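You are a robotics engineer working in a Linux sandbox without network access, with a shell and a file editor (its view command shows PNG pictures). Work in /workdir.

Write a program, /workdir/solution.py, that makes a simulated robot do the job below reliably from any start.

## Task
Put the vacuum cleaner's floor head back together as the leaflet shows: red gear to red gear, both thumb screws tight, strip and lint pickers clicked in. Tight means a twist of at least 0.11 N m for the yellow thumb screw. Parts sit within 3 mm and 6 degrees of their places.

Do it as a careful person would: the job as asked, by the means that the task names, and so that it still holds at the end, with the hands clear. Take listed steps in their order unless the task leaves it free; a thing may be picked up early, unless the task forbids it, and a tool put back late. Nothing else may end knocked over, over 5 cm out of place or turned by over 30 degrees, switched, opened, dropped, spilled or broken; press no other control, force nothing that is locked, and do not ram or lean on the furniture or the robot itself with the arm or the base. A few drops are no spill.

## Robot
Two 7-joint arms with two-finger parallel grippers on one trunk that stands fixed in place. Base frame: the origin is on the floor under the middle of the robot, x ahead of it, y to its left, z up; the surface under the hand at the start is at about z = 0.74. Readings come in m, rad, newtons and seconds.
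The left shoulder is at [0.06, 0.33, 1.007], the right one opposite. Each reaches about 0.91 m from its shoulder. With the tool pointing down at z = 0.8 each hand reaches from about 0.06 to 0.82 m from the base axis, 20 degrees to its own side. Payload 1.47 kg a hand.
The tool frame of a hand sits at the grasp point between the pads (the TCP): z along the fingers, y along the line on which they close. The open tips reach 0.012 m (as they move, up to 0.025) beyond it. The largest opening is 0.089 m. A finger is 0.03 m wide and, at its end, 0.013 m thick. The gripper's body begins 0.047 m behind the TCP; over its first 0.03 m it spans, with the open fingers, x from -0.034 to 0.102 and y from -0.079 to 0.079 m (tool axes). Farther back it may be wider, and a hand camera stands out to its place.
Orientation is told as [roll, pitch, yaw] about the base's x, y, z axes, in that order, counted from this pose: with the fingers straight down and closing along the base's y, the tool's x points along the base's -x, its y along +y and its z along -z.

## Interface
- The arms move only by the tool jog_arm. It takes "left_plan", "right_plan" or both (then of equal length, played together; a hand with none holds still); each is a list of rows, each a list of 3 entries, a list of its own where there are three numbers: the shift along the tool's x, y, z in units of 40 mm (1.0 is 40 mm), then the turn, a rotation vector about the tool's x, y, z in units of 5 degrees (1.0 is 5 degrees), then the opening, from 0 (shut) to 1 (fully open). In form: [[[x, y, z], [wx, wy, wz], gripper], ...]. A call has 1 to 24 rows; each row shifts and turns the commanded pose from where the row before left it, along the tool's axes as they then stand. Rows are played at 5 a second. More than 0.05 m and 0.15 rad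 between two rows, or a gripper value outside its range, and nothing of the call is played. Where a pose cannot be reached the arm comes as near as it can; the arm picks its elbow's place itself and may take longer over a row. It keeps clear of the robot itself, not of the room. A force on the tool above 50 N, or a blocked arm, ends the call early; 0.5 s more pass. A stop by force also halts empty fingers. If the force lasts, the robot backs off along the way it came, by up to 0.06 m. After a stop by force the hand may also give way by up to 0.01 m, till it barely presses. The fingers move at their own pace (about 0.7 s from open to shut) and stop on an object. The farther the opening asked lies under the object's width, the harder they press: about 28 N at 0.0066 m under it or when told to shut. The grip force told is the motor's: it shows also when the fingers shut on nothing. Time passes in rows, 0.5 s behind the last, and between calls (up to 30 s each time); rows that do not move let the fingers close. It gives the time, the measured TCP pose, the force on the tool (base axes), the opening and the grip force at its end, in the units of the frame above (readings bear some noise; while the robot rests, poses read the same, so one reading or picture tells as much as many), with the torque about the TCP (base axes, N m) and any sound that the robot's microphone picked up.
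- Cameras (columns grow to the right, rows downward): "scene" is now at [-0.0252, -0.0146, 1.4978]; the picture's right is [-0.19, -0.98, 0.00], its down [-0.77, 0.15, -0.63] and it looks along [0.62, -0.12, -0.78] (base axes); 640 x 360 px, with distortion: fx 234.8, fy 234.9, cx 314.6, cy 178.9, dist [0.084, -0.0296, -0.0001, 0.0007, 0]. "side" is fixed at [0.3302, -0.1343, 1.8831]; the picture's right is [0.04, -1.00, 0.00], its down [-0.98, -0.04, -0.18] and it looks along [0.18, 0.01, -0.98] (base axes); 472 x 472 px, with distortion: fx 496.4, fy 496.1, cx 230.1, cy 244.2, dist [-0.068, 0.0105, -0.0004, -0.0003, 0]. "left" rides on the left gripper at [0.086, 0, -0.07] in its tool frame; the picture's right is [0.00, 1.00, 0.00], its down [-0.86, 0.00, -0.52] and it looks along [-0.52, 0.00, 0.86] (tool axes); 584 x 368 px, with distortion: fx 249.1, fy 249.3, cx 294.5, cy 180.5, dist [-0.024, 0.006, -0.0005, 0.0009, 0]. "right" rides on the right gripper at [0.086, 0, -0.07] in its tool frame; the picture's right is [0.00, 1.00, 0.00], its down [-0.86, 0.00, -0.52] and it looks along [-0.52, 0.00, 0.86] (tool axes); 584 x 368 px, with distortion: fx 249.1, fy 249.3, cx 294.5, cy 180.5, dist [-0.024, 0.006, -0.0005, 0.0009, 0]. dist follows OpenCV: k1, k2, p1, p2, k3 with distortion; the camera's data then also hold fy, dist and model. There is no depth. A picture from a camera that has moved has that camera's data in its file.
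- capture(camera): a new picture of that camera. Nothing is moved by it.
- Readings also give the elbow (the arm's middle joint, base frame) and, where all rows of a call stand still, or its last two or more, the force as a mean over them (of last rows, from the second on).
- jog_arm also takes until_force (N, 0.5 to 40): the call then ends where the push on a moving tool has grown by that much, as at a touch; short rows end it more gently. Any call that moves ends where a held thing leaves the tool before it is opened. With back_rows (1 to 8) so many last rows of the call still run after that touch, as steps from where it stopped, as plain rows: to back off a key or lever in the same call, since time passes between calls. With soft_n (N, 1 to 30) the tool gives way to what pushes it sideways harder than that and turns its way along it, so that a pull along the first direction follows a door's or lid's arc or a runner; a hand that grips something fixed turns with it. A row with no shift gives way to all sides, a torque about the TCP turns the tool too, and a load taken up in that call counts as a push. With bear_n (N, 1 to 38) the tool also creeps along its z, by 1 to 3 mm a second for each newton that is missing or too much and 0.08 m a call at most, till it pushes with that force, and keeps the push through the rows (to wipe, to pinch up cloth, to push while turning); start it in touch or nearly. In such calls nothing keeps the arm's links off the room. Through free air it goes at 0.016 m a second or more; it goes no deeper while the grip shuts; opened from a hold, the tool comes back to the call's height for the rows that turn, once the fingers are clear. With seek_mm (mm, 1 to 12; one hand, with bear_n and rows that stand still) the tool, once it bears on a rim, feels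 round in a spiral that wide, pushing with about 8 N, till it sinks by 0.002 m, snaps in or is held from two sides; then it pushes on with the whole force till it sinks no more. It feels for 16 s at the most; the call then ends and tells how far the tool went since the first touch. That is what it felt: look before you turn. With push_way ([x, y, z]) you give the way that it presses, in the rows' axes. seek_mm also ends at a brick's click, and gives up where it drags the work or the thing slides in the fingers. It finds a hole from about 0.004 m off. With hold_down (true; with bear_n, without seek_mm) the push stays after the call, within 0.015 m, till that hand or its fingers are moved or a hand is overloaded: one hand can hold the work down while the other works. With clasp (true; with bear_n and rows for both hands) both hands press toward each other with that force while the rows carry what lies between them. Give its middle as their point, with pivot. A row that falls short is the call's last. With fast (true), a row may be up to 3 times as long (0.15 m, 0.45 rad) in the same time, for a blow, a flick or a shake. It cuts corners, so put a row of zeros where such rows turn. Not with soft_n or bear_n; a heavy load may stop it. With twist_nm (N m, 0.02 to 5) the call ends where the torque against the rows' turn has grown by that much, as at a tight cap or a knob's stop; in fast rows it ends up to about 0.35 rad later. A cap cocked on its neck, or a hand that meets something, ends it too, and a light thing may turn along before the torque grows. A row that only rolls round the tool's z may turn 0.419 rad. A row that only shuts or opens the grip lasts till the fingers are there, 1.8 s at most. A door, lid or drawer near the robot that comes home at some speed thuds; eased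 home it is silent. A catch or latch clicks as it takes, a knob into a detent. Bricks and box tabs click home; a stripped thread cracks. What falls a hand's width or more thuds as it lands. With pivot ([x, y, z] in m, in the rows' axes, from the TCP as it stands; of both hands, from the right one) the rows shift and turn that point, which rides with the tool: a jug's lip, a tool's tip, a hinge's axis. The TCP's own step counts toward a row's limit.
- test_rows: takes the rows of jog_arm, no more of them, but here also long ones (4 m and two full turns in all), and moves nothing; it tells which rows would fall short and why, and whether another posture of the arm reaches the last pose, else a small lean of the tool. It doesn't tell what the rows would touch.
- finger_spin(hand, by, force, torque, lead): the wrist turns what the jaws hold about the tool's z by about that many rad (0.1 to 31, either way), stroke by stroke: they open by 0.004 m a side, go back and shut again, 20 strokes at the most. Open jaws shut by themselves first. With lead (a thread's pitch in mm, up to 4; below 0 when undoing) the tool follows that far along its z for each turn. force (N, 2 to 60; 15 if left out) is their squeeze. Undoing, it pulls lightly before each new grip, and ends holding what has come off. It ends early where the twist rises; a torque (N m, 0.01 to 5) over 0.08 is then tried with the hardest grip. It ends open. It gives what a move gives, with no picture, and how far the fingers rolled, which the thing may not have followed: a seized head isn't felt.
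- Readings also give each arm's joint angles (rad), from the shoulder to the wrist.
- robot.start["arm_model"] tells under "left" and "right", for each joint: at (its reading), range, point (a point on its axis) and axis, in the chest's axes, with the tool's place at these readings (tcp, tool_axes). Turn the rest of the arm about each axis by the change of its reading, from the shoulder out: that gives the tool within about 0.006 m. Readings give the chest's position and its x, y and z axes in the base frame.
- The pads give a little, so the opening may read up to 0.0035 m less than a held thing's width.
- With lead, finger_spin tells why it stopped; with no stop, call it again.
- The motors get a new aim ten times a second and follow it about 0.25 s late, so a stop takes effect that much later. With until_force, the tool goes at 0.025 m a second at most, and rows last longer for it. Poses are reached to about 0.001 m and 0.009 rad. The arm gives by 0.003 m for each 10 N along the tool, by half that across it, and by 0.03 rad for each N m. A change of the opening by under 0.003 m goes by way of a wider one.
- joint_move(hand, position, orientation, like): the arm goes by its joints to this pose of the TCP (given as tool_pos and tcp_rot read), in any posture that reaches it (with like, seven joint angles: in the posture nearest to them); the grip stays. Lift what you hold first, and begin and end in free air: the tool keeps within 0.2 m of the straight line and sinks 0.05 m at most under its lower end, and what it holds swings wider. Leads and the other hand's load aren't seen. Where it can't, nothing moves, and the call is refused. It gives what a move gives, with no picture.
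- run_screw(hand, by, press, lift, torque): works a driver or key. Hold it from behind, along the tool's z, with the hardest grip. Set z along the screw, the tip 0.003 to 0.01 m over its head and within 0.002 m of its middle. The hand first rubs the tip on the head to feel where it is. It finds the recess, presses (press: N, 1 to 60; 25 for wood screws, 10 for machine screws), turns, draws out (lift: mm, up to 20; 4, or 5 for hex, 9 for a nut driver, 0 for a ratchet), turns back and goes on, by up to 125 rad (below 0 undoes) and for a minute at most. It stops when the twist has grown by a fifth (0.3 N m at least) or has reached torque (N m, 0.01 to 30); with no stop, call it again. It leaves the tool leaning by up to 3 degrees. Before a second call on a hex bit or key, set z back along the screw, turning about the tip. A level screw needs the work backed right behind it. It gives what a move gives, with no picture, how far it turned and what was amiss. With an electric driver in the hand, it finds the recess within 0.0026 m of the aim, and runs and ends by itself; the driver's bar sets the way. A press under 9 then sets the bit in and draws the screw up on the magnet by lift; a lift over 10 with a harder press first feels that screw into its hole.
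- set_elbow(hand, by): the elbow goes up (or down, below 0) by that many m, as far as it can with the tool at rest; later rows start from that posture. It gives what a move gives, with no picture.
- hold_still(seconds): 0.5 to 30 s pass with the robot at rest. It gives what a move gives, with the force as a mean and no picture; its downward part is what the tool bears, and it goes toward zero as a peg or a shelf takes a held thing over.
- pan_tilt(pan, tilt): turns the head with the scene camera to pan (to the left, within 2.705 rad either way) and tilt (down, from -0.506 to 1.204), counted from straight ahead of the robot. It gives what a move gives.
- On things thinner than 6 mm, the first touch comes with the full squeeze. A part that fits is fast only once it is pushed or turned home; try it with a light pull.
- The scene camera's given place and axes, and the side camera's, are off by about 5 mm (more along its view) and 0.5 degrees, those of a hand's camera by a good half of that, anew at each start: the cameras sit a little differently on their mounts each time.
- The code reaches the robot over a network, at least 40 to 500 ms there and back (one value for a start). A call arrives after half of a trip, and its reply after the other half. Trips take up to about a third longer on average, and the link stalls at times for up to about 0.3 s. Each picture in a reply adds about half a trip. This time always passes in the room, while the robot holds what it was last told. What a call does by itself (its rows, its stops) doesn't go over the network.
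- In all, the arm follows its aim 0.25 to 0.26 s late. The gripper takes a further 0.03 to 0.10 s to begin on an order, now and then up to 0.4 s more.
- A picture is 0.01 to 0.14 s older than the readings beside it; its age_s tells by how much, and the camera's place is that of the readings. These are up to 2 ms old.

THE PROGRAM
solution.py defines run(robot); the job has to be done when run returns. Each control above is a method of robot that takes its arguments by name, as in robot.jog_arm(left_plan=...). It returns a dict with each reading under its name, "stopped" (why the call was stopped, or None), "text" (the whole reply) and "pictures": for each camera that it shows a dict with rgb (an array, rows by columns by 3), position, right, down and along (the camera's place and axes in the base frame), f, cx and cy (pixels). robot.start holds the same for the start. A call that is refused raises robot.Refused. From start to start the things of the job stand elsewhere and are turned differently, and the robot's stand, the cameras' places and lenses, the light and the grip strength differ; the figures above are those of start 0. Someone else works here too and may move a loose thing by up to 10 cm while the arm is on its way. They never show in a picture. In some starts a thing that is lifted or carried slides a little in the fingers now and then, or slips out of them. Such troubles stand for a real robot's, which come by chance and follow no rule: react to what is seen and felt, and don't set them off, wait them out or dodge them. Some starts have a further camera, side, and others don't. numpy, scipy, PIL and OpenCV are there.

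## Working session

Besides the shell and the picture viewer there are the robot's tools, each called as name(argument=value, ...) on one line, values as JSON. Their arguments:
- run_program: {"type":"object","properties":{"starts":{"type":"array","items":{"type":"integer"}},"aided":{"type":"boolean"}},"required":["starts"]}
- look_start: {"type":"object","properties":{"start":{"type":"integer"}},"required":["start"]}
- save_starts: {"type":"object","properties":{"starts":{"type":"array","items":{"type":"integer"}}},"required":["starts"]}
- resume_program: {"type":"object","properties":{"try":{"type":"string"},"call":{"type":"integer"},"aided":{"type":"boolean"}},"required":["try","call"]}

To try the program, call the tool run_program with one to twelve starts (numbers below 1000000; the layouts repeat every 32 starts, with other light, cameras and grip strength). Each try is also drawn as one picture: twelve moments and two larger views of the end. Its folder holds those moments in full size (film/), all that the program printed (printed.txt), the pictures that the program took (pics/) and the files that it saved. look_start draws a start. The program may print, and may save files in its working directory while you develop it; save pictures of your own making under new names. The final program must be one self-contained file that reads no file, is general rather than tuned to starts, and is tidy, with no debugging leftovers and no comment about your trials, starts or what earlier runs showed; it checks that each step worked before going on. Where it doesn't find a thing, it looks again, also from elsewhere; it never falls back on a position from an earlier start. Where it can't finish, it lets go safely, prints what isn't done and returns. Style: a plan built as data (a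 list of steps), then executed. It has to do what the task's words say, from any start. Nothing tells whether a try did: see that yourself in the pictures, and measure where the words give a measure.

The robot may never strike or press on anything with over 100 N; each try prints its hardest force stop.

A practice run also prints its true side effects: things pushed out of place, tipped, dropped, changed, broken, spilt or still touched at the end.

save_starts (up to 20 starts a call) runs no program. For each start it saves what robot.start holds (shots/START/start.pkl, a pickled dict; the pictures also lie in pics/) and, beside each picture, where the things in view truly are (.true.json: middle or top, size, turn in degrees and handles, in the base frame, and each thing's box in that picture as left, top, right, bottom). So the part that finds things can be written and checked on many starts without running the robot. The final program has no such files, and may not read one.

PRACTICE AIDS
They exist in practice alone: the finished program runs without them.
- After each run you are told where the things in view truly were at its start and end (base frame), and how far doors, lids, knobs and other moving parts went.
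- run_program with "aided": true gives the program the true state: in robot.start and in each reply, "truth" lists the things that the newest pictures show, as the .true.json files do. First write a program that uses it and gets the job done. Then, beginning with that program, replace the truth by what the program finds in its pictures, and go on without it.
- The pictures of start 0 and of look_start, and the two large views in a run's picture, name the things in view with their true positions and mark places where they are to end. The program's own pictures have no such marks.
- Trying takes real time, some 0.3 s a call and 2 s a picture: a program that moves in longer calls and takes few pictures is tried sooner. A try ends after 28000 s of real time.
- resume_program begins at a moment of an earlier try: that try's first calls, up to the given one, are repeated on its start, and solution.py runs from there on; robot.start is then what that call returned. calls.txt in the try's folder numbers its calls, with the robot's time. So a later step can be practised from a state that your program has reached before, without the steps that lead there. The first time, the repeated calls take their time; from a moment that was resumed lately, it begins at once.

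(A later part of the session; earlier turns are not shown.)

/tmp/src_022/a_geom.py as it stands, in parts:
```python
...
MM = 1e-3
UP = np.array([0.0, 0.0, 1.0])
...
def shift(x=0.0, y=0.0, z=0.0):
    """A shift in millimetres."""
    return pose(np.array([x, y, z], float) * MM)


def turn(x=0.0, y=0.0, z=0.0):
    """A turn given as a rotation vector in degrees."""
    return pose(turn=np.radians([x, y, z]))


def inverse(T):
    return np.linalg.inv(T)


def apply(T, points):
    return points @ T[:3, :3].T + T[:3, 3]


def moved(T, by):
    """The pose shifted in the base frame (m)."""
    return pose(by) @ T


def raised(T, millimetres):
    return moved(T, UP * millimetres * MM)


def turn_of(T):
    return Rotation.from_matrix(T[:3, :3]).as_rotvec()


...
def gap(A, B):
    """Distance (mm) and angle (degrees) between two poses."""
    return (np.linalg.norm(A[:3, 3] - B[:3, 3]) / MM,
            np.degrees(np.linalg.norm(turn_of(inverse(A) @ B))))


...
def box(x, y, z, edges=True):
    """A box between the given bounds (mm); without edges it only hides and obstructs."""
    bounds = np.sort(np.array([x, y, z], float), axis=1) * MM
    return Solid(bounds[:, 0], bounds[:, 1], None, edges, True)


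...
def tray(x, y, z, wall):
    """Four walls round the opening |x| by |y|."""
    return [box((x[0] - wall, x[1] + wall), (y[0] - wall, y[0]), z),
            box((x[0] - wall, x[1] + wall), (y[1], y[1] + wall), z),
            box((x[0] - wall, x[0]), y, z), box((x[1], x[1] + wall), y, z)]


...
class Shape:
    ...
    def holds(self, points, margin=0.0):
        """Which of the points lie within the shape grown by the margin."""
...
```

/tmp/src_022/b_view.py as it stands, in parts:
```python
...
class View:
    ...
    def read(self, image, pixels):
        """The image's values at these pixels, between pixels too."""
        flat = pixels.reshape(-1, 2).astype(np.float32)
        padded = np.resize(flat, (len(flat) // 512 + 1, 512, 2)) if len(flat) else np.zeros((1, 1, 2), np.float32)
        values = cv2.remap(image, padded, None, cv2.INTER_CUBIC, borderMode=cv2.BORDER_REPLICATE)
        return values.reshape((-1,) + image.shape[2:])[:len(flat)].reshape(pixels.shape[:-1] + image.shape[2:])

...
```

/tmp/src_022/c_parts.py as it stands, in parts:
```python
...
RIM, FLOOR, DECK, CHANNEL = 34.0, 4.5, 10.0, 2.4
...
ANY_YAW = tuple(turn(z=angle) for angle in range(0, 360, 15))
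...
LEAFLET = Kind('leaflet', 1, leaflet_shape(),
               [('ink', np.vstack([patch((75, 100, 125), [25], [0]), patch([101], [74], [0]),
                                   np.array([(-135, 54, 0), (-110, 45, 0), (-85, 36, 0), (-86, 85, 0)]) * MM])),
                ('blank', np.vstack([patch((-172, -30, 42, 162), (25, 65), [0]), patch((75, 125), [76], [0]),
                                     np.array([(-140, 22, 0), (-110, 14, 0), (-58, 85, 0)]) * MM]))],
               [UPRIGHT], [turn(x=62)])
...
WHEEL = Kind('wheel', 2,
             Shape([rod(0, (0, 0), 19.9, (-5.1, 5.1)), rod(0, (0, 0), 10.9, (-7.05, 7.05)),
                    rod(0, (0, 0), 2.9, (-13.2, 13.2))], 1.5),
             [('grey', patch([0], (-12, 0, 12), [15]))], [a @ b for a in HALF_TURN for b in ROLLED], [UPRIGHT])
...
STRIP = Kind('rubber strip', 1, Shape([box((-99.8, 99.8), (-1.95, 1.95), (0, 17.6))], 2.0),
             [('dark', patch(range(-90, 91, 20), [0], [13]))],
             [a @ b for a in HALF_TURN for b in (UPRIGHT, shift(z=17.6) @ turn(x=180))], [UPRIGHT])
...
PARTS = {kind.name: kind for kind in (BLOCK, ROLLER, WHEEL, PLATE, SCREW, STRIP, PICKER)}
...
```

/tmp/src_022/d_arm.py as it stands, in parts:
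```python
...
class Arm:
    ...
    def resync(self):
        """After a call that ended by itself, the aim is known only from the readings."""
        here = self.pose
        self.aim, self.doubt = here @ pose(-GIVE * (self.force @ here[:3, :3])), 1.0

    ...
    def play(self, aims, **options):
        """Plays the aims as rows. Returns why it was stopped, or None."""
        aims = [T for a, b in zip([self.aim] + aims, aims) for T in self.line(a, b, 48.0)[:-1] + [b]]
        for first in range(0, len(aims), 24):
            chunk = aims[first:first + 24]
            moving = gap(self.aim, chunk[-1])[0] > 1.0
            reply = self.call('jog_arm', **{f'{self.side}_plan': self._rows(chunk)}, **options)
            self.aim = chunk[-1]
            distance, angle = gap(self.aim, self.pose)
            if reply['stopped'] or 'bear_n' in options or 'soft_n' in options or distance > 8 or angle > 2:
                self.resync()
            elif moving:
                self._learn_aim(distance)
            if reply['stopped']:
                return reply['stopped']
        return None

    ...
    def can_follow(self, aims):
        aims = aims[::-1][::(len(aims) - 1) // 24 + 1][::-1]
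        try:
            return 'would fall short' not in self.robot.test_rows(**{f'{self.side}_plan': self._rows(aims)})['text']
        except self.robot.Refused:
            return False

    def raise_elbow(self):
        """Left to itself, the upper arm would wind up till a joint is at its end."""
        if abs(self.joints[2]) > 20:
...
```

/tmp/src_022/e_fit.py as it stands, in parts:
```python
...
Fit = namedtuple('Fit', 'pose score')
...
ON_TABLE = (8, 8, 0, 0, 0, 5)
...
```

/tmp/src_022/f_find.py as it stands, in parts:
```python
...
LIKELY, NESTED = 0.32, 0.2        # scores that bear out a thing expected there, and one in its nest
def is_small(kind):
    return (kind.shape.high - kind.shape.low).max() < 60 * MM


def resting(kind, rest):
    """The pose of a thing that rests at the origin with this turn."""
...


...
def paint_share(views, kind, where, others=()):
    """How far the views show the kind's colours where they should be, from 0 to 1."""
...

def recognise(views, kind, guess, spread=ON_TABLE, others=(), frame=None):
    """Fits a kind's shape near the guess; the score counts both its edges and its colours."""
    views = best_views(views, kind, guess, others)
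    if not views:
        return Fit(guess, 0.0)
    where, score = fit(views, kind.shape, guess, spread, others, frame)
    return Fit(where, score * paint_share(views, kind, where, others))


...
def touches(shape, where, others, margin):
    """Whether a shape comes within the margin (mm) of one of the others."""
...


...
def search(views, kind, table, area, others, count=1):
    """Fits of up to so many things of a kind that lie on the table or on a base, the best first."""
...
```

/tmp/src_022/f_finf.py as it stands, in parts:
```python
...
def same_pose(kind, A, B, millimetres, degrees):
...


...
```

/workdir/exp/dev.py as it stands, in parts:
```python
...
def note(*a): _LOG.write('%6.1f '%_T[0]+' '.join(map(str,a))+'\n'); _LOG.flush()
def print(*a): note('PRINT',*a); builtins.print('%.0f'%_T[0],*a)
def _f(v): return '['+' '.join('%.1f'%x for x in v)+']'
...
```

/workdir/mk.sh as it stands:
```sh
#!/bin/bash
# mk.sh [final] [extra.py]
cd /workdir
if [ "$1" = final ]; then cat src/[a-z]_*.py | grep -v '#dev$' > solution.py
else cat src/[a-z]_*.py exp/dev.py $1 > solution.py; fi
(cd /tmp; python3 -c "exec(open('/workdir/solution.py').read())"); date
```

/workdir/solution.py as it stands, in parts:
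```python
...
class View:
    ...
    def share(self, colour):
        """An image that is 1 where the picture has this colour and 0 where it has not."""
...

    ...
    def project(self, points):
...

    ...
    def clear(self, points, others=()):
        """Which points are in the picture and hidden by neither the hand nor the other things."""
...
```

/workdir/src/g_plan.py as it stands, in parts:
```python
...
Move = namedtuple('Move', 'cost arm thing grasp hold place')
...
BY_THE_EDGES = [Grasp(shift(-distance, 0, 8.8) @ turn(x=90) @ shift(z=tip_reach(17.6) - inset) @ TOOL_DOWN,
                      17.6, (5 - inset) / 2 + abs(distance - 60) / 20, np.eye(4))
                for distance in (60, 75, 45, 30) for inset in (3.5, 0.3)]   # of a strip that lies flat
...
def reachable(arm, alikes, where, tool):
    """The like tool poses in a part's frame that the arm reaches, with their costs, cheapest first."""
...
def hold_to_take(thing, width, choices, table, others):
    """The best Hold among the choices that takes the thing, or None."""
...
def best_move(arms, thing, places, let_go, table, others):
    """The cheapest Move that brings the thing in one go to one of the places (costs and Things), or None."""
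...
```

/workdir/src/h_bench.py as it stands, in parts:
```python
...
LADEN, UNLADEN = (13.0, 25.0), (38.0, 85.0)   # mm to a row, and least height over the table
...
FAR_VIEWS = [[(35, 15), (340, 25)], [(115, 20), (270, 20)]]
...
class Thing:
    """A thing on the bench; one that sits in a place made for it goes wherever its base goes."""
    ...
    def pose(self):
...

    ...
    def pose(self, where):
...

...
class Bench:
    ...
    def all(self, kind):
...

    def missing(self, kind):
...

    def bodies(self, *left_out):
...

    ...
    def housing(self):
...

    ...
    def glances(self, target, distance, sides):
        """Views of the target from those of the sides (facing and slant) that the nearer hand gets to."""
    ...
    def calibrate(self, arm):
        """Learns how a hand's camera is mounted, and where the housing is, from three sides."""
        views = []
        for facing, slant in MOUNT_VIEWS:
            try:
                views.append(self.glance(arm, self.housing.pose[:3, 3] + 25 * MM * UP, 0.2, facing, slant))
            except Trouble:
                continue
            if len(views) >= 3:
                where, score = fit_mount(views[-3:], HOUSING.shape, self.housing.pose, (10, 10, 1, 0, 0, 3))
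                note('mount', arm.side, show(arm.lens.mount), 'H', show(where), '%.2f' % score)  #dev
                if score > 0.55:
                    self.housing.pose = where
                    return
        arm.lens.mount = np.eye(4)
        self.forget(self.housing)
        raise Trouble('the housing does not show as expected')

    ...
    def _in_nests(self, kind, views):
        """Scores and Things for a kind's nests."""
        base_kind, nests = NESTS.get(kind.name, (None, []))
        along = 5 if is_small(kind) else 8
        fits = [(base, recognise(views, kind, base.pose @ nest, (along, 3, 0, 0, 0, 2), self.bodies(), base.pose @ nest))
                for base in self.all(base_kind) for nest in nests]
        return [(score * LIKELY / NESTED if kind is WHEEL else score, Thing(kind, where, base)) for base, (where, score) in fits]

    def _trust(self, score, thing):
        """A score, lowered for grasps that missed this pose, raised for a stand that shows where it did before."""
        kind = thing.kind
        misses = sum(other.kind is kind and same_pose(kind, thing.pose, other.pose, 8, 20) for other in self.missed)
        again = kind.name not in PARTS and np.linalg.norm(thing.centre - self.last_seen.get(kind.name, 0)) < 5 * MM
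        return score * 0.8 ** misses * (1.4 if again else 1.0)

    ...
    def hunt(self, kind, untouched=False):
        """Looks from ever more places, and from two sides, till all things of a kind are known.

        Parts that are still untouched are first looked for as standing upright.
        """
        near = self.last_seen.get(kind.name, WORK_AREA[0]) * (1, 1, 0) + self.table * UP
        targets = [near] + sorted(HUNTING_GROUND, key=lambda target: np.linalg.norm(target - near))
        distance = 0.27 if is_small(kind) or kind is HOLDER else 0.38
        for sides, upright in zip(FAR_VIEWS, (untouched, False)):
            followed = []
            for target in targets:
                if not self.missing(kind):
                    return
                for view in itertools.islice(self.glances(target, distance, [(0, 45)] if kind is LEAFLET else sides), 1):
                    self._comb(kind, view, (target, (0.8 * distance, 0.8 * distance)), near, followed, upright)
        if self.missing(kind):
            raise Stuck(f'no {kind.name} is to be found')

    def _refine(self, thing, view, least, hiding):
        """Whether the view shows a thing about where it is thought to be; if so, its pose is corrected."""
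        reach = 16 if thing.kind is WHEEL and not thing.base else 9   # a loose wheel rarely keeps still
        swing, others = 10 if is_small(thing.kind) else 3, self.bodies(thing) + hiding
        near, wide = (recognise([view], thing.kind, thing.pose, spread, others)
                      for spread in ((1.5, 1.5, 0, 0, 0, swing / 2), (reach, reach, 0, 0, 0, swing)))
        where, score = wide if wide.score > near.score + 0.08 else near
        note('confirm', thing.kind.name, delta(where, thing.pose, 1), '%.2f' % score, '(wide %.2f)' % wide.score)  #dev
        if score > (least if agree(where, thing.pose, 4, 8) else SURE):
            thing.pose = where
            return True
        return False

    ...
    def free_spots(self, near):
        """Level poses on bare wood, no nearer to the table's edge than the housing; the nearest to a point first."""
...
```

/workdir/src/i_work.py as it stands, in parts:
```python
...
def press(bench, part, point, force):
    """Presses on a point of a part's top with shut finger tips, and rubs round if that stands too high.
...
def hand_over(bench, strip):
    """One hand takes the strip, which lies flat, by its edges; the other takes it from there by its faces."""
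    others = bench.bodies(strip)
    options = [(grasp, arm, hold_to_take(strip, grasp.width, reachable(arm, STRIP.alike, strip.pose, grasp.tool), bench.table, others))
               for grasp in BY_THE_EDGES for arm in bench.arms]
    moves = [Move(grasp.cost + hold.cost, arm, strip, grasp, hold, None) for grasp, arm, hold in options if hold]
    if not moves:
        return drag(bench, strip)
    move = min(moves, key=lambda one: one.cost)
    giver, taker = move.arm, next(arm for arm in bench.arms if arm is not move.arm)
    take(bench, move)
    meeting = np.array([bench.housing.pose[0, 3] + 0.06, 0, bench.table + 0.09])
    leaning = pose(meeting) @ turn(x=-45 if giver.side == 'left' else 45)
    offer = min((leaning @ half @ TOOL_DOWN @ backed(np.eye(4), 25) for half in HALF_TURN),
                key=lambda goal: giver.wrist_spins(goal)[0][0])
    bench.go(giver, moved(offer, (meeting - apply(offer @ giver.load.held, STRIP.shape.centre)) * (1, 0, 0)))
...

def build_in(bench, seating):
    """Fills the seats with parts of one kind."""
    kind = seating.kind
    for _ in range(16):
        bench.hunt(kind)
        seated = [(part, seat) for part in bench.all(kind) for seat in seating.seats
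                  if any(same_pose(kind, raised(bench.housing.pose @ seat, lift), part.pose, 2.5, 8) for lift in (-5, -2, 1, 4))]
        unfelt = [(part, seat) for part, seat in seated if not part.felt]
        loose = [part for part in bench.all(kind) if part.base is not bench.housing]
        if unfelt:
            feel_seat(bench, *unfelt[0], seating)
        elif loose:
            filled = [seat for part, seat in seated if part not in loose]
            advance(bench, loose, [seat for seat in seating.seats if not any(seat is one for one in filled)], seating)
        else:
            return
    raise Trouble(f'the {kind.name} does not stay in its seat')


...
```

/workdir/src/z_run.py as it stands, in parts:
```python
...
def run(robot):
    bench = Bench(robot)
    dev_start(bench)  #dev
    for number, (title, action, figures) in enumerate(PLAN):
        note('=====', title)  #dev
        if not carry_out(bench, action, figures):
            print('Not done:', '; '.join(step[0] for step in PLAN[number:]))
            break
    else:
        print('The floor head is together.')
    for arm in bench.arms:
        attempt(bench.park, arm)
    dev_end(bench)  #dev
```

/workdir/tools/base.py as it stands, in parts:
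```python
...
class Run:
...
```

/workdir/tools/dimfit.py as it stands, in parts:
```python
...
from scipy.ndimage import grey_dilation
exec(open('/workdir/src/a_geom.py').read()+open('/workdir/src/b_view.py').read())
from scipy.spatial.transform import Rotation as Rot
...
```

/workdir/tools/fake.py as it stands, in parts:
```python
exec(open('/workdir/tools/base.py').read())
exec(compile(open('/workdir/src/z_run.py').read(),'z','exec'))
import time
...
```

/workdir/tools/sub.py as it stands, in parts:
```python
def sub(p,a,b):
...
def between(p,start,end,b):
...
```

```bash
cd /workdir && cat > /tmp/p.py <<'EOF'
exec(open('/workdir/tools/sub.py').read())
sub('src/h_bench.py','self.housing.pose, (10, 10, 1, 0, 0, 3))','self.housing.pose, (10, 10, 0, 0, 0, 3))')
sub('src/f_find.py','''def recognise(views, kind, guess, spread=ON_TABLE, others=(), frame=None):
    """Fits a kind's shape near the guess; the score counts both its edges and its colours."""''','''def recognise(views, kind, guess, spread=ON_TABLE, others=(), frame=None, tint=1.0):
    """Fits a kind's shape near the guess; the score counts its edges and, with the weight tint, its colours."""''')
sub('src/f_find.py','''    return Fit(where, score * paint_share(views, kind, where, others))''','''    return Fit(where, score * (1 - tint + tint * paint_share(views, kind, where, others)))''')
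sub('src/h_bench.py','''        near, wide = (recognise([view], thing.kind, thing.pose, spread, others)''','''        near, wide = (recognise([view], thing.kind, thing.pose, spread, others, tint=1.0 if thing.base else 0.5)''')
EOF
python3 /tmp/p.py; cat tools/t_conf.py; cat > /tmp/tc.py <<'EOF'
# present / absent scores of loose things in the pre-grasp views
exec(open('/workdir/tools/base.py').read())
import re
rng=np.random.default_rng(0)
for name in sys.argv[1:]:
    R=Run(name); log=open(R.dir+'/log.txt').read().split('\n'); last=None; out=[]
    for l in log:
        m=re.search(r'look #(\d+)',l)
        if m: last=int(m.group(1))
        m=re.search(r' confirm ([a-z ]+) \[',l)
        if m and m.group(1) in PARTS:
            v=R[last]; c=v.tool[:3,3]
            ts=[t for t,(n,p,b) in zip(v.things,v.d['things']) if t.kind.name==m.group(1) and not b]
            if not ts: continue
            t=min(ts,key=lambda t:np.linalg.norm(t.centre-c)); 
            if np.linalg.norm(t.centre-c)>.12: continue
            o=[x.body for x in v.things if x is not t]
            p=recognise([v],t.kind,t.pose,(1.5,1.5,0,0,0,5),o,tint=.5).score
            ab=[]
            if is_small(t.kind):
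              for dy in(-1,1):
                W=moved(t.pose,v.tool[:3,:3]@np.array([.035,dy*.035,0])*(1,1,0))
                if not touches(t.kind.shape,raised(W,1),o+[t.body],0): ab.append(recognise([v],t.kind,W,(9,9,0,0,0,10),o,tint=.5).score)
            out.append('%s %.2f/%.2f'%(t.kind.name.split()[-1][:2],p,max(ab+[0])))
    print(name,' '.join(out),flush=True)
EOF
export OMP_NUM_THREADS=1; tools/both.sh /tmp/tc.py "023_start3 023_start5 023_start24 023_start27" "022_start18 022_start39 022_start45"
```

```text
exec(open('/workdir/tools/base.py').read())
import re
KK=dict(roller=ROLLER,strip=STRIP,wheel=WHEEL,screw=SCREW,picker=PICKER,block=BLOCK,plate=PLATE)
for name in sys.argv[1:]:
    R=Run(name.replace('_','_start')); s=int(name.split('_')[1]); T=truth_poses(_lay.things(s%32)); take=None
    for l in open(R.dir+'/log.txt'):
        if ' TAKE ' in l: take=(next(k for k in KK if k in l),np.array(re.search(r'\[(.*?)\]',l).group(1).split(),float)/1e3)
        m=re.search(r'look #(\d+)',l)
        if m and take:
            k,p=take; take=None; i=int(m.group(1)); v=R[i]; K=KK[k]
            th=min((t for t in v.things if t.kind is K),key=lambda t:np.linalg.norm(t.pose[:3,3]-p)); oth=[t.body for t in v.things if t is not th]
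            tr=min(T.get(k,[np.eye(4)]),key=lambda X:gap(X,th.pose)[0])
            if np.linalg.norm((tr-th.pose)[:2,3])>.005: continue
            yaw=10 if is_small(K) else 3
            n=recognise([v],K,th.pose,(1.5,1.5,0,0,0,yaw/2),oth); w=recognise([v],K,th.pose,(9,9,0,0,0,yaw),oth)
            e=lambda X:(v.tool[:3,:3].T@((X-tr)[:3,3]*(1,1,0)))[0]*1e3
            out=f'{name}#{i} {k} prior {e(th.pose):.1f} near {e(n.pose):.1f} {n.score:.2f} wide {e(w.pose):.1f} {w.score:.2f}'
            if i+1<len(R.L) and R.L[i+1]['load']:
                u=R[i+1]; H=u.tool@u.d['load'][1]; F=u.tool@shift(z=20)
                a=fit([u],K.shape,H,(0.3,.4,.5,.4,.5,.4),frame=F); c=fit([u],K.shape,H,(6,.4,.5,.4,.5,.4),frame=F)
                out+=f' | held {e(H):.1f} {a.score:.2f} free {e(c.pose):.1f} {c.score:.2f}'
            print(out,flush=True)
023_start3 pl 0.71/0.00 pi 0.64/0.01 pi 0.66/0.01 pi 0.71/0.07 pi 0.65/0.00 pi 0.62/0.04
023_start5 wh 0.80/0.03 wh 0.41/0.05 wh 0.48/0.00 wh 0.40/0.00 wh 0.45/0.00 wh 0.37/0.04 pl 0.68/0.00 pl 0.72/0.00 sc 0.74/0.00 sc 0.72/0.05 sc 0.85/0.01
023_start24 pl 0.67/0.00 pl 0.61/0.00 st 0.72/0.00 pi 0.62/0.01 pi 0.66/0.01 pi 0.62/0.03 pi 0.76/0.04 pi 0.82/0.02 pi 0.79/0.01 pi 0.67/0.01
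023_start27 bl 0.69/0.01 bl 0.66/0.02 ro 0.63/0.00
022_start18 bl 0.56/0.06 bl 0.55/0.01 pl 0.68/0.00 sc 0.79/0.08 sc 0.75/0.04 pi 0.67/0.03 pi 0.78/0.02 pi 0.58/0.02
022_start39 bl 0.45/0.01 bl 0.48/0.03 ro 0.65/0.00 pl 0.68/0.00 sc 0.70/0.04 sc 0.79/0.07 pi 0.60/0.02 pi 0.64/0.09 pi 0.55/0.03
022_start45 bl 0.65/0.03 bl 0.06/0.10 bl 0.55/0.17 bl 0.66/0.07 pl 0.65/0.00 sc 0.84/0.02 sc 0.82/0.06 pi 0.61/0.01 pi 0.61/0.01 pi 0.60/0.01
```

```bash
cd /workdir && ./mk.sh final && awk 'length>120 {print FILENAME":"FNR": "$0}' src/*.py | grep -v '#dev$' | cut -d/ -f2-; python3 tools/lint.py | grep -v long | head
```

```text
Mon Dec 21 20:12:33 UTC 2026
c_parts.py:15:     solids = [box((-135, 135), (-70.1, 70.1), (0, FLOOR)), *tray((-131.75, 131.75), (-66.85, 66.85), (FLOOR, RIM), 3.25),
f_find.py:135:     wood = np.concatenate([np.ones(3)] + [view.read(view.share('wood'), view.project(around[view.clear(around, hiding)]))
f_finf.py:73:             image = sum((maps[k, y:y + height, x:x + width] for (x, y), k in some), np.zeros((height, width), np.float32))
f_finf.py:139:         met = np.any([thing.kind.shape.holds(apply(inverse(thing.pose), ray)) for thing in things] + [heights < table + 3 * MM], axis=0)
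g_plan.py:6: Hold = namedtuple('Hold', 'tool gap cost')            # likewise; gap: the opening to come with, or the height to let go at
g_plan.py:35:     return [grasp._replace(tool=shift(z=height) @ onto @ grasp.tool, cost=cost + (insets[0] - inset) / 2 + abs(slide) / 5)
g_plan.py:139:     """The hand and the tool pose whose shut tips rest on a point (a level pose) and can travel on from there, or None."""
g_plan.py:140:     options = [(tip.cost + cost + gap(arm.aim, point)[0] / 300, arm, point @ tool) for tip in FINGER_TIPS for arm in arms
h_bench.py:202:         arm = min(self.arms, key=lambda one: np.linalg.norm(target - one.shoulder) + gap(one.aim, pose(target))[0] * MM / 5)
h_bench.py:252:         fits = [(base, recognise(views, kind, base.pose @ nest, (along, 3, 0, 0, 0, 2), self.bodies(), base.pose @ nest))
h_bench.py:254:         return [(score * LIKELY / NESTED if kind is WHEEL else score, Thing(kind, where, base)) for base, (where, score) in fits]
h_bench.py:267:             if self.missing(kind) and all(np.linalg.norm(other.centre - thing.centre) > 11 * MM for other in self.all(kind)):
h_bench.py:323:                 for view in itertools.islice(self.glances(target, distance, [(0, 45)] if kind is LEAFLET else sides), 1):
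i_work.py:80:     """Carries the load to well over a place, and so far (m) beyond it. Returns its turn there and how far short to stop."""
i_work.py:157:             if arm.move(moved(goal, UP * (arm.aim[2, 3] - goal[2, 3])), LADEN[0]) or arm.move(raised(goal, seating.mouth + 5), 8):
i_work.py:218:         arms, heights = zip(*(press(bench, part, point, force) for point in apply(part.pose, np.array(seating.tops) * MM)))
i_work.py:224:     felt = Thing(part.kind, part.pose if seated else raised(part.pose, np.mean(heights)), bench.housing if seated else None)
i_work.py:240:     places = (spot @ turn(z=yaw) @ resting(kind, rest) for spot in bench.free_spots(near) for yaw in yaws for rest in rests)
i_work.py:260:     onward = ((cost, place, best_move(bench.arms, place, [(0, target)], let_go, bench.table, others)) for cost, place in places)
i_work.py:271:         move = best_move(bench.arms, part, [(0, place) for place in itertools.islice(places, 8)], 8, bench.table, others)
i_work.py:335:     options = [(grasp, arm, hold_to_take(strip, grasp.width, reachable(arm, STRIP.alike, strip.pose, grasp.tool), bench.table, others))
i_work.py:352:     goal = max((offered.pose @ alike @ grasp.tool for alike in STRIP.alike), key=lambda T: gap(T, giver.pose)[0] - 100 * T[2, 2])
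i_work.py:431:     pairs = min((list(zip(parts, order)) for order in itertools.permutations(targets)), key=lambda some: sum(map(cost, some)))
i_work.py:466:                   if any(same_pose(kind, raised(bench.housing.pose @ seat, lift), part.pose, 2.5, 8) for lift in (-5, -2, 1, 4))]
unused local radius in rod
unused local points in _sample_edges
unused local grid in learn_wood
unused local x in wheel_forks
unused local y in wheel_forks
unused local z in wheel_forks
unused local seat in wheel_forks
unused local z in plate_shape
unused local x in yaw_and_lean
unused local y in yaw_and_lean
```

```bash
cd /workdir && cat > /tmp/p.py <<'EOF'
exec(open('/workdir/tools/sub.py').read())
sub('src/c_parts.py','''    solids = [box((-135, 135), (-70.1, 70.1), (0, FLOOR)), *tray((-131.75, 131.75), (-66.85, 66.85), (FLOOR, RIM), 3.25),
''','''    solids = [box((-135, 135), (-70.1, 70.1), (0, FLOOR)),
              *tray((-131.75, 131.75), (-66.85, 66.85), (FLOOR, RIM), 3.25),
''')
sub('src/f_find.py','''    wood = np.concatenate([np.ones(3)] + [view.read(view.share('wood'), view.project(around[view.clear(around, hiding)]))
                                          for view in views]).mean()
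''','''    shares = [view.read(view.share('wood'), view.project(around[view.clear(around, hiding)])) for view in views]
    wood = np.concatenate([np.ones(3)] + shares).mean()
''')
sub('src/f_finf.py','''            image = sum((maps[k, y:y + height, x:x + width] for (x, y), k in some), np.zeros((height, width), np.float32))
''','''            image = np.zeros((height, width), np.float32)
            for (x, y), k in some:
                image += maps[k, y:y + height, x:x + width]
''')
sub('src/f_finf.py','''        met = np.any([thing.kind.shape.holds(apply(inverse(thing.pose), ray)) for thing in things] + [heights < table + 3 * MM], axis=0)
''','''        met = heights < table + 3 * MM
        for thing in things:
            met |= thing.kind.shape.holds(apply(inverse(thing.pose), ray))
''')
sub('src/g_plan.py','''# likewise; gap: the opening to come with, or the height to let go at''','''# gap: the opening to come with, or the height to let go at''')
sub('src/g_plan.py','''    return [grasp._replace(tool=shift(z=height) @ onto @ grasp.tool, cost=cost + (insets[0] - inset) / 2 + abs(slide) / 5)
''','''    return [grasp._replace(tool=shift(z=height) @ onto @ grasp.tool,
                           cost=cost + (insets[0] - inset) / 2 + abs(slide) / 5)
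''')
sub('src/g_plan.py','''    """The hand and the tool pose whose shut tips rest on a point (a level pose) and can travel on from there, or None."""
    options = [(tip.cost + cost + gap(arm.aim, point)[0] / 300, arm, point @ tool) for tip in FINGER_TIPS for arm in arms
               for cost, tool in reachable(arm, ANY_YAW, point, tip.tool)]
''','''    """The hand and tool pose whose shut tips rest on a point (a level pose) and can travel on from there, or None."""
    options = [(tip.cost + cost + gap(arm.aim, point)[0] / 300, arm, point @ tool)
               for tip in FINGER_TIPS for arm in arms for cost, tool in reachable(arm, ANY_YAW, point, tip.tool)]
''')
sub('src/h_bench.py','''        arm = min(self.arms, key=lambda one: np.linalg.norm(target - one.shoulder) + gap(one.aim, pose(target))[0] * MM / 5)
''','''        arm = min(self.arms, key=lambda one: np.linalg.norm(target - one.shoulder)
                  + np.linalg.norm(target - one.aim[:3, 3]) / 5)
''')
between('src/h_bench.py','''        along = 5 if is_small(kind) else 8''','''    def _trust(''','''        spread, found = (5 if is_small(kind) else 8, 3, 0, 0, 0, 2), []
        for base, nest in itertools.product(self.all(base_kind), nests):
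            where, score = recognise(views, kind, base.pose @ nest, spread, self.bodies(), base.pose @ nest)
            found.append((score * LIKELY / NESTED if kind is WHEEL else score, Thing(kind, where, base)))
        return found

''')
sub('src/h_bench.py','''            if self.missing(kind) and all(np.linalg.norm(other.centre - thing.centre) > 11 * MM for other in self.all(kind)):
''','''            apart = all(np.linalg.norm(other.centre - thing.centre) > 11 * MM for other in self.all(kind))
            if self.missing(kind) and apart:
''')
sub('src/h_bench.py','''        for sides, upright in zip(FAR_VIEWS, (untouched, False)):
''','''        for sides, upright in zip([[(0, 45)]] * 2 if kind is LEAFLET else FAR_VIEWS, (untouched, False)):
''')
sub('src/h_bench.py','''self.glances(target, distance, [(0, 45)] if kind is LEAFLET else sides), 1)''','''self.glances(target, distance, sides), 1)''')
sub('src/i_work.py','''    """Carries the load to well over a place, and so far (m) beyond it. Returns its turn there and how far short to stop."""
''','''    """Carries the load to well over a place, and so far (m) beyond it.

    Returns the part's turn in that place and how far (mm) short of it to stop.
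    """
''')
sub('src/i_work.py','''            if arm.move(moved(goal, UP * (arm.aim[2, 3] - goal[2, 3])), LADEN[0]) or arm.move(raised(goal, seating.mouth + 5), 8):
''','''            if arm.move(level_with(goal, arm.aim), LADEN[0]) or arm.move(raised(goal, seating.mouth + 5), 8):
''')
s=open('/workdir/src/i_work.py').read(); print(s.count('moved(goal, UP * (arm.aim[2, 3] - goal[2, 3]))'))
open('/workdir/src/i_work.py','w').write(s.replace('moved(goal, UP * (arm.aim[2, 3] - goal[2, 3]))','level_with(goal, arm.aim)'))
sub('src/a_geom.py','''def turn_of(T):''','''def level_with(T, other):
    """The pose at the height of another one."""
    return moved(T, UP * (other[2, 3] - T[2, 3]))


def turn_of(T):''')
sub('src/i_work.py','''        arms, heights = zip(*(press(bench, part, point, force) for point in apply(part.pose, np.array(seating.tops) * MM)))
''','''        points = apply(part.pose, np.array(seating.tops) * MM)
        arms, heights = zip(*(press(bench, part, point, force) for point in points))
''')
sub('src/i_work.py','''    felt = Thing(part.kind, part.pose if seated else raised(part.pose, np.mean(heights)), bench.housing if seated else None)
''','''    if seated:
        felt = Thing(part.kind, part.pose, bench.housing)
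    else:
        felt = Thing(part.kind, raised(part.pose, np.mean(heights)))
''')
sub('src/i_work.py','''    places = (spot @ turn(z=yaw) @ resting(kind, rest) for spot in bench.free_spots(near) for yaw in yaws for rest in rests)
''','''    places = (spot @ turn(z=yaw) @ resting(kind, rest)
              for spot in bench.free_spots(near) for yaw in yaws for rest in rests)
''')
sub('src/i_work.py','''    onward = ((cost, place, best_move(bench.arms, place, [(0, target)], let_go, bench.table, others)) for cost, place in places)
''','''    onward = ((cost, place, best_move(bench.arms, place, [(0, target)], let_go, bench.table, others))
              for cost, place in places)
''')
sub('src/i_work.py','''        move = best_move(bench.arms, part, [(0, place) for place in itertools.islice(places, 8)], 8, bench.table, others)
''','''        nearest = [(0, place) for place in itertools.islice(places, 8)]
        move = best_move(bench.arms, part, nearest, 8, bench.table, others)
''')
between('src/i_work.py','''    others = bench.bodies(strip)
    options''','''    if not moves:
        return drag''','''    moves = []
    for grasp, arm in itertools.product(BY_THE_EDGES, bench.arms):
        choices = reachable(arm, STRIP.alike, strip.pose, grasp.tool)
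        hold = hold_to_take(strip, grasp.width, choices, bench.table, bench.bodies(strip))
        if hold:
            moves.append(Move(grasp.cost + hold.cost, arm, strip, grasp, hold, None))
''')
sub('src/i_work.py','''    goal = max((offered.pose @ alike @ grasp.tool for alike in STRIP.alike), key=lambda T: gap(T, giver.pose)[0] - 100 * T[2, 2])
''','''    goal = max((offered.pose @ alike @ grasp.tool for alike in STRIP.alike),
               key=lambda T: gap(T, giver.pose)[0] - 100 * T[2, 2])
''')
sub('src/i_work.py','''    pairs = min((list(zip(parts, order)) for order in itertools.permutations(targets)), key=lambda some: sum(map(cost, some)))
    part, target = min(pairs, key=cost)
''','''    pairings = [list(zip(parts, order)) for order in itertools.permutations(targets)]
    part, target = min(min(pairings, key=lambda pairs: sum(map(cost, pairs))), key=cost)
''')
sub('src/i_work.py','''        seated = [(part, seat) for part in bench.all(kind) for seat in seating.seats
                  if any(same_pose(kind, raised(bench.housing.pose @ seat, lift), part.pose, 2.5, 8) for lift in (-5, -2, 1, 4))]
''','''        seated = [(part, seat) for part in bench.all(kind) for seat in seating.seats
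                  if sits_in(part, bench.housing.pose @ seat)]
''')
sub('src/i_work.py','''def build_in(bench, seating):''','''def sits_in(part, seat):
    """Whether a part is in a seat, if perhaps not at its right height."""
    return any(same_pose(part.kind, raised(seat, lift), part.pose, 2.5, 8) for lift in (-5, -2, 1, 4))


def build_in(bench, seating):''')
sub('src/d_arm.py','''            self.resync()
        except self.robot.Refused:
            note('NO SWING', _f(self.joints))  #dev
            pass
''','''        except self.robot.Refused:
            note('NO SWING', _f(self.joints))  #dev
            return
        self.resync()
''')
sub('src/z_run.py','''        note('=====', title)  #dev
        if not carry_out''','''        print(f'Step {number + 1}: {title}')
        if not carry_out''')
EOF
python3 /tmp/p.py; sed -i 's/^def print(\*a): note(.PRINT.,\*a); builtins.print(.%.0f.%_T\[0\],\*a)/def print(*a):\n    if a[0].startswith("Step"): return note("=====",*a)\n    note("PRINT",*a); builtins.print("%.0f"%_T[0],*a)/' exp/dev.py; grep -n "def print" -A3 exp/dev.py; ./mk.sh final;  awk 'length>120' solution.py; python3 tools/lint.py | grep -v "unused local"; ./mk.sh; OMP_NUM_THREADS=1 python3 tools/t_plan.py 22
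```

```text
2
6:def print(*a):
7-    if a[0].startswith("Step"): return note("=====",*a)
8-    note("PRINT",*a); builtins.print("%.0f"%_T[0],*a)
9-def _f(v): return '['+' '.join('%.1f'%x for x in v)+']'
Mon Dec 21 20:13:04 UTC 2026
unused globals ['run']
unused methods []
long lines []
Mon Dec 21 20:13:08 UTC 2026
22 bl:l2 bl:stopr17>r1 ro:r2 wh:l1 wh:l3 pl:r0 sc:r0 sc:l3 st:r0 pi:r0 pi:r0 11s
```

run_program(starts=[38,54,40,43,48,52,33,42])

```text
start 38: the program ran to its end; ended at 1538 s after 793 calls; force stops 0; side effects: none; picture: runs/024_start38/film.png
truly, at the start (base frame, m): vacuum head housing middle [0.49, -0.209, 0.757], turned 95.0 degrees; brush roller middle [0.696, -0.215, 0.77], turned -87.0 degrees; sole plate middle [0.476, -0.534, 0.749], turned -105.0 degrees; white bearing block middle [0.695, 0.083, 0.755], turned -53.0 degrees; grey wheel middle [0.629, 0.105, 0.768], turned -90.0 degrees; white bearing block middle [0.682, 0.172, 0.755], turned -113.0 degrees; grey wheel middle [0.629, 0.035, 0.768], turned -90.0 degrees; rubber strip middle [0.644, -0.217, 0.754], turned -87.0 degrees; yellow thumb screw middle [0.56, 0.033, 0.759], turned 126.0 degrees; red lint picker middle [0.47, 0.035, 0.747], turned -40.0 degrees; yellow thumb screw middle [0.482, 0.084, 0.752], turned -85.0 degrees; red lint picker middle [0.712, 0.015, 0.747], turned -44.0 degrees; wheel holder middle [0.605, 0.07, 0.755], turned -90.0 degrees; roller stand middle [0.674, -0.216, 0.756], turned -87.0 degrees
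truly, at the end (base frame, m): vacuum head housing middle [0.492, -0.211, 0.757], turned 96.0 degrees; brush roller middle [0.556, -0.203, 0.768], turned 96.0 degrees; sole plate middle [0.521, -0.208, 0.776], turned 96.0 degrees; white bearing block middle [0.545, -0.088, 0.759], turned -84.0 degrees; grey wheel middle [0.473, -0.158, 0.77], turned -84.0 degrees; white bearing block middle [0.568, -0.321, 0.759], turned -84.0 degrees; grey wheel middle [0.484, -0.268, 0.77], turned 96.0 degrees; rubber strip middle [0.518, -0.209, 0.786], turned -85.0 degrees; yellow thumb screw middle [0.468, -0.102, 0.775], turned 97.0 degrees; red lint picker middle [0.477, -0.191, 0.784], turned -84.0 degrees; yellow thumb screw middle [0.49, -0.323, 0.775], turned -159.0 degrees; red lint picker middle [0.481, -0.234, 0.784], turned -84.0 degrees
1534 The floor head is together.

start 54: the program ran to its end; ended at 1352 s after 661 calls; force stops 0; side effects: none; picture: runs/024_start54/film.png
truly, at the start (base frame, m): vacuum head housing middle [0.519, -0.136, 0.757], turned 119.0 degrees; brush roller middle [0.775, -0.187, 0.77], turned -92.0 degrees; sole plate middle [0.595, -0.511, 0.749], turned 102.0 degrees; white bearing block middle [0.841, 0.039, 0.755], turned -151.0 degrees; grey wheel middle [0.679, 0.155, 0.768], turned -90.0 degrees; white bearing block middle [0.633, 0.266, 0.755], turned -32.0 degrees; grey wheel middle [0.679, 0.085, 0.768], turned -90.0 degrees; rubber strip middle [0.723, -0.185, 0.754], turned -92.0 degrees; yellow thumb screw middle [0.735, 0.103, 0.752], turned -134.0 degrees; red lint picker middle [0.564, 0.086, 0.747], turned 52.0 degrees; yellow thumb screw middle [0.551, 0.146, 0.752], turned -123.0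 degrees; red lint picker middle [0.422, 0.088, 0.747], turned -10.0 degrees; roller stand middle [0.753, -0.187, 0.756], turned -92.0 degrees; wheel holder middle [0.655, 0.12, 0.755], turned -90.0 degrees
truly, at the end (base frame, m): vacuum head housing middle [0.517, -0.139, 0.757], turned 119.0 degrees; brush roller middle [0.573, -0.106, 0.768], turned 119.0 degrees; sole plate middle [0.542, -0.124, 0.776], turned 119.0 degrees; white bearing block middle [0.631, -0.208, 0.759], turned 119.0 degrees; grey wheel middle [0.533, -0.193, 0.77], turned -61.0 degrees; white bearing block middle [0.516, -0.005, 0.759], turned -61.0 degrees; grey wheel middle [0.478, -0.097, 0.77], turned -60.0 degrees; rubber strip middle [0.54, -0.126, 0.786], turned -61.0 degrees; yellow thumb screw middle [0.451, -0.048, 0.775], turned -163.0 degrees; red lint picker middle [0.495, -0.126, 0.784], turned 120.0 degrees; yellow thumb screw middle [0.56, -0.242, 0.775], turned -148.0 degrees; red lint picker middle [0.516, -0.164, 0.784], turned -61.0 degrees
1344 The floor head is together.

start 40: the program ran to its end; ended at 1254 s after 666 calls; force stops 0; side effects: none; picture: runs/024_start40/film.png
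truly, at the start (base frame, m): vacuum head housing middle [0.553, -0.149, 0.757], turned -90.0 degrees; brush roller middle [0.782, -0.127, 0.77], turned -91.0 degrees; sole plate middle [0.61, -0.464, 0.749], turned -48.0 degrees; white bearing block middle [0.81, 0.055, 0.755], turned -128.0 degrees; grey wheel middle [0.665, 0.18, 0.768], turned -108.0 degrees; white bearing block middle [0.475, 0.214, 0.755], turned -19.0 degrees; grey wheel middle [0.644, 0.113, 0.768], turned -108.0 degrees; rubber strip middle [0.73, -0.127, 0.754], turned -91.0 degrees; yellow thumb screw middle [0.742, 0.138, 0.752], turned 66.0 degrees; red lint picker middle [0.65, 0.023, 0.747], turned 164.0 degrees; yellow thumb screw middle [0.506, 0.024, 0.752], turned -94.0 degrees; red lint picker middle [0.455, 0.053, 0.747], turned -131.0 degrees; wheel holder middle [0.632, 0.154, 0.755], turned -108.0 degrees
truly, at the end (base frame, m): vacuum head housing middle [0.552, -0.146, 0.757], turned -89.0 degrees; brush roller middle [0.487, -0.147, 0.768], turned -89.0 degrees; sole plate middle [0.524, -0.146, 0.776], turned -89.0 degrees; white bearing block middle [0.486, -0.03, 0.759], turned -89.0 degrees; grey wheel middle [0.565, -0.091, 0.77], turned -89.0 degrees; white bearing block middle [0.489, -0.264, 0.759], turned -89.0 degrees; grey wheel middle [0.566, -0.202, 0.77], turned -89.0 degrees; rubber strip middle [0.527, -0.146, 0.786], turned -89.0 degrees; yellow thumb screw middle [0.564, -0.035, 0.775], turned 46.0 degrees; red lint picker middle [0.566, -0.167, 0.784], turned 91.0 degrees; yellow thumb screw middle [0.567, -0.257, 0.775], turned -118.0 degrees; red lint picker middle [0.565, -0.124, 0.784], turned -89.0 degrees
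1249 The floor head is together.

start 43: the program ran to its end; ended at 1182 s after 704 calls; force stops 0; side effects: none; picture: runs/024_start43/film.png
truly, at the start (base frame, m): vacuum head housing middle [0.549, -0.191, 0.757], turned -94.0 degrees; brush roller middle [0.77, -0.182, 0.77], turned -85.0 degrees; sole plate middle [0.647, -0.525, 0.749], turned 121.0 degrees; white bearing block middle [0.699, 0.194, 0.755], turned 120.0 degrees; grey wheel middle [0.701, 0.101, 0.768], turned -88.0 degrees; white bearing block middle [0.795, 0.045, 0.755], turned 152.0 degrees; grey wheel middle [0.704, 0.031, 0.768], turned -88.0 degrees; rubber strip middle [0.719, -0.187, 0.754], turned -85.0 degrees; yellow thumb screw middle [0.81, 0.119, 0.752], turned 168.0 degrees; red lint picker middle [0.51, -0.002, 0.747], turned 153.0 degrees; yellow thumb screw middle [0.537, 0.131, 0.752], turned 105.0 degrees; red lint picker middle [0.552, 0.042, 0.747], turned 23.0 degrees; roller stand middle [0.749, -0.184, 0.756], turned -85.0 degrees; wheel holder middle [0.679, 0.065, 0.755], turned -88.0 degrees
truly, at the end (base frame, m): vacuum head housing middle [0.55, -0.194, 0.757], turned -95.0 degrees; brush roller middle [0.486, -0.187, 0.768], turned -95.0 degrees; sole plate middle [0.522, -0.191, 0.776], turned -95.0 degrees; white bearing block middle [0.496, -0.072, 0.759], turned -95.0 degrees; grey wheel middle [0.568, -0.14, 0.77], turned -95.0 degrees; white bearing block middle [0.476, -0.305, 0.759], turned 85.0 degrees; grey wheel middle [0.558, -0.25, 0.77], turned -95.0 degrees; rubber strip middle [0.525, -0.191, 0.786], turned -95.0 degrees; yellow thumb screw middle [0.572, -0.084, 0.775], turned 146.0 degrees; red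 lint picker middle [0.565, -0.173, 0.784], turned 85.0 degrees; yellow thumb screw middle [0.554, -0.305, 0.775], turned 84.0 degrees; red lint picker middle [0.562, -0.216, 0.784], turned 85.0 degrees
1176 The floor head is together.

start 48: the program ran to its end; ended at 1536 s after 857 calls; force stops 0; side effects: none; picture: runs/024_start48/film.png
truly, at the start (base frame, m): vacuum head housing middle [0.49, -0.123, 0.757], turned -79.0 degrees; brush roller middle [0.583, -0.312, 0.755], turned -177.0 degrees; sole plate middle [0.605, -0.529, 0.749], turned -12.0 degrees; white bearing block middle [0.637, 0.285, 0.755], turned -123.0 degrees; grey wheel middle [0.629, 0.155, 0.768], turned -90.0 degrees; white bearing block middle [0.505, 0.096, 0.755], turned -73.0 degrees; grey wheel middle [0.629, 0.085, 0.768], turned -90.0 degrees; rubber strip middle [0.658, -0.151, 0.754], turned -89.0 degrees; yellow thumb screw middle [0.464, 0.277, 0.752], turned -43.0 degrees; red lint picker middle [0.523, 0.17, 0.747], turned 60.0 degrees; yellow thumb screw middle [0.711, 0.048, 0.752], turned 127.0 degrees; red lint picker middle [0.444, 0.084, 0.747], turned -72.0 degrees; wheel holder middle [0.605, 0.12, 0.755], turned -90.0 degrees; roller stand middle [0.688, -0.15, 0.756], turned -89.0 degrees
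truly, at the end (base frame, m): vacuum head housing middle [0.5, -0.102, 0.757], turned -80.0 degrees; brush roller middle [0.435, -0.115, 0.768], turned -80.0 degrees; sole plate middle [0.472, -0.107, 0.776], turned -80.0 degrees; white bearing block middle [0.416, 0.002, 0.759], turned -80.0 degrees; grey wheel middle [0.504, -0.046, 0.77], turned -80.0 degrees; white bearing block middle [0.456, -0.229, 0.759], turned -80.0 degrees; grey wheel middle [0.522, -0.155, 0.77], turned -80.0 degrees; rubber strip middle [0.474, -0.106, 0.786], turned -80.0 degrees; yellow thumb screw middle [0.494, 0.01, 0.775], turned -64.0 degrees; red lint picker middle [0.509, -0.078, 0.784], turned 100.0 degrees; yellow thumb screw middle [0.531, -0.209, 0.775], turned 105.0 degrees; red lint picker middle [0.516, -0.121, 0.784], turned -80.0 degrees
824   a thumb screw is not in its hole
1139   the fingers did not get the lint picker
1303   the lint picker does not go in
1454   the lint picker does not go in
1528 The floor head is together.

start 52: the program ran to its end; ended at 1226 s after 701 calls; force stops 0; side effects: none; picture: runs/024_start52/film.png
truly, at the start (base frame, m): vacuum head housing middle [0.522, -0.125, 0.757], turned 88.0 degrees; brush roller middle [0.72, -0.167, 0.77], turned -89.0 degrees; sole plate middle [0.623, -0.446, 0.749], turned -175.0 degrees; white bearing block middle [0.727, 0.086, 0.755], turned 140.0 degrees; grey wheel middle [0.64, 0.139, 0.768], turned -93.0 degrees; white bearing block middle [0.455, 0.176, 0.755], turned -71.0 degrees; grey wheel middle [0.637, 0.069, 0.768], turned -93.0 degrees; rubber strip middle [0.668, -0.168, 0.754], turned -89.0 degrees; yellow thumb screw middle [0.524, 0.205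, 0.752], turned 47.0 degrees; red lint picker middle [0.736, 0.147, 0.747], turned -71.0 degrees; yellow thumb screw middle [0.461, 0.121, 0.752], turned 108.0 degrees; red lint picker middle [0.669, 0.238, 0.747], turned -93.0 degrees; wheel holder middle [0.615, 0.106, 0.755], turned -93.0 degrees; roller stand middle [0.698, -0.167, 0.756], turned -89.0 degrees
truly, at the end (base frame, m): vacuum head housing middle [0.525, -0.126, 0.757], turned 89.0 degrees; brush roller middle [0.589, -0.128, 0.768], turned 90.0 degrees; sole plate middle [0.554, -0.127, 0.776], turned 89.0 degrees; white bearing block middle [0.59, -0.01, 0.759], turned -91.0 degrees; grey wheel middle [0.511, -0.18, 0.77], turned -90.0 degrees; white bearing block middle [0.588, -0.244, 0.759], turned -91.0 degrees; grey wheel middle [0.512, -0.071, 0.77], turned -90.0 degrees; rubber strip middle [0.551, -0.127, 0.786], turned -91.0 degrees; yellow thumb screw middle [0.513, -0.015, 0.775], turned 30.0 degrees; red lint picker middle [0.512, -0.148, 0.784], turned -91.0 degrees; yellow thumb screw middle [0.51, -0.237, 0.775], turned 93.0 degrees; red lint picker middle [0.512, -0.105, 0.784], turned -91.0 degrees
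1061   the fingers did not get the lint picker
1216 The floor head is together.

start 33: the program ran to its end; ended at 1230 s after 711 calls; force stops 0; side effects: none; picture: runs/024_start33/film.png
truly, at the start (base frame, m): vacuum head housing middle [0.359, -0.16, 0.757], turned -89.0 degrees; brush roller middle [0.557, -0.169, 0.77], turned -88.0 degrees; sole plate middle [0.39, -0.488, 0.749], turned 29.0 degrees; white bearing block middle [0.652, 0.181, 0.755], turned 143.0 degrees; grey wheel middle [0.452, 0.185, 0.768], turned -92.0 degrees; white bearing block middle [0.453, 0.266, 0.755], turned -36.0 degrees; grey wheel middle [0.449, 0.115, 0.768], turned -92.0 degrees; rubber strip middle [0.505, -0.172, 0.754], turned -88.0 degrees; yellow thumb screw middle [0.536, 0.128, 0.752], turned 58.0 degrees; red lint picker middle [0.318, 0.138, 0.747], turned -54.0 degrees; yellow thumb screw middle [0.374, 0.084, 0.757], turned -154.0 degrees; red lint picker middle [0.226, -0.025, 0.747], turned 79.0 degrees; wheel holder middle [0.427, 0.151, 0.755], turned -92.0 degrees; roller stand middle [0.535, -0.17, 0.756], turned -88.0 degrees; leaflet middle [0.729, -0.137, 0.873], turned -88.0 degrees
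truly, at the end (base frame, m): vacuum head housing middle [0.357, -0.157, 0.757], turned -88.0 degrees; brush roller middle [0.291, -0.159, 0.768], turned -88.0 degrees; sole plate middle [0.329, -0.158, 0.776], turned -88.0 degrees; white bearing block middle [0.295, -0.276, 0.759], turned 92.0 degrees; grey wheel middle [0.368, -0.102, 0.77], turned -88.0 degrees; white bearing block middle [0.288, -0.042, 0.759], turned 92.0 degrees; grey wheel middle [0.372, -0.211, 0.77], turned -88.0 degrees; rubber strip middle [0.331, -0.158, 0.786], turned -88.0 degrees; yellow thumb screw middle [0.366, -0.046, 0.775], turned 40.0 degrees; red lint picker middle [0.371, -0.178, 0.784], turned -88.0 degrees; yellow thumb screw middle [0.373, -0.268, 0.775], turned -166.0 degrees; red lint picker middle [0.369, -0.135, 0.784], turned 92.0 degrees
465   the sole plate is not where it was
1226 The floor head is together.

start 42: the program ran to its end; ended at 1123 s after 650 calls; force stops 0; side effects: none; picture: runs/024_start42/film.png
truly, at the start (base frame, m): vacuum head housing middle [0.489, -0.247, 0.757], turned -93.0 degrees; brush roller middle [0.725, -0.292, 0.77], turned -87.0 degrees; sole plate middle [0.601, -0.529, 0.749], turned -1.0 degrees; white bearing block middle [0.538, 0.226, 0.755], turned 20.0 degrees; grey wheel middle [0.523, 0.086, 0.768], turned -96.0 degrees; white bearing block middle [0.378, 0.046, 0.755], turned -157.0 degrees; grey wheel middle [0.515, 0.016, 0.768], turned -96.0 degrees; rubber strip middle [0.673, -0.295, 0.754], turned -87.0 degrees; yellow thumb screw middle [0.469, -0.06, 0.752], turned -120.0 degrees; red lint picker middle [0.716, 0.143, 0.747], turned -96.0 degrees; yellow thumb screw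 middle [0.644, 0.053, 0.752], turned 169.0 degrees; red lint picker middle [0.666, 0.185, 0.747], turned 140.0 degrees; wheel holder middle [0.496, 0.054, 0.755], turned -96.0 degrees; roller stand middle [0.703, -0.294, 0.756], turned -87.0 degrees
truly, at the end (base frame, m): vacuum head housing middle [0.49, -0.243, 0.757], turned -92.0 degrees; brush roller middle [0.426, -0.24, 0.768], turned -92.0 degrees; sole plate middle [0.462, -0.242, 0.776], turned -92.0 degrees; white bearing block middle [0.43, -0.123, 0.759], turned 88.0 degrees; grey wheel middle [0.501, -0.298, 0.77], turned -92.0 degrees; white bearing block middle [0.421, -0.357, 0.759], turned -92.0 degrees; grey wheel middle [0.505, -0.189, 0.77], turned -92.0 degrees; rubber strip middle [0.465, -0.242, 0.786], turned -92.0 degrees; yellow thumb screw middle [0.499, -0.354, 0.775], turned -140.0 degrees; red lint picker middle [0.503, -0.265, 0.784], turned -92.0 degrees; yellow thumb screw middle [0.508, -0.132, 0.775], turned 146.0 degrees; red lint picker middle [0.505, -0.222, 0.784], turned -92.0 degrees
1120 The floor head is together.
```

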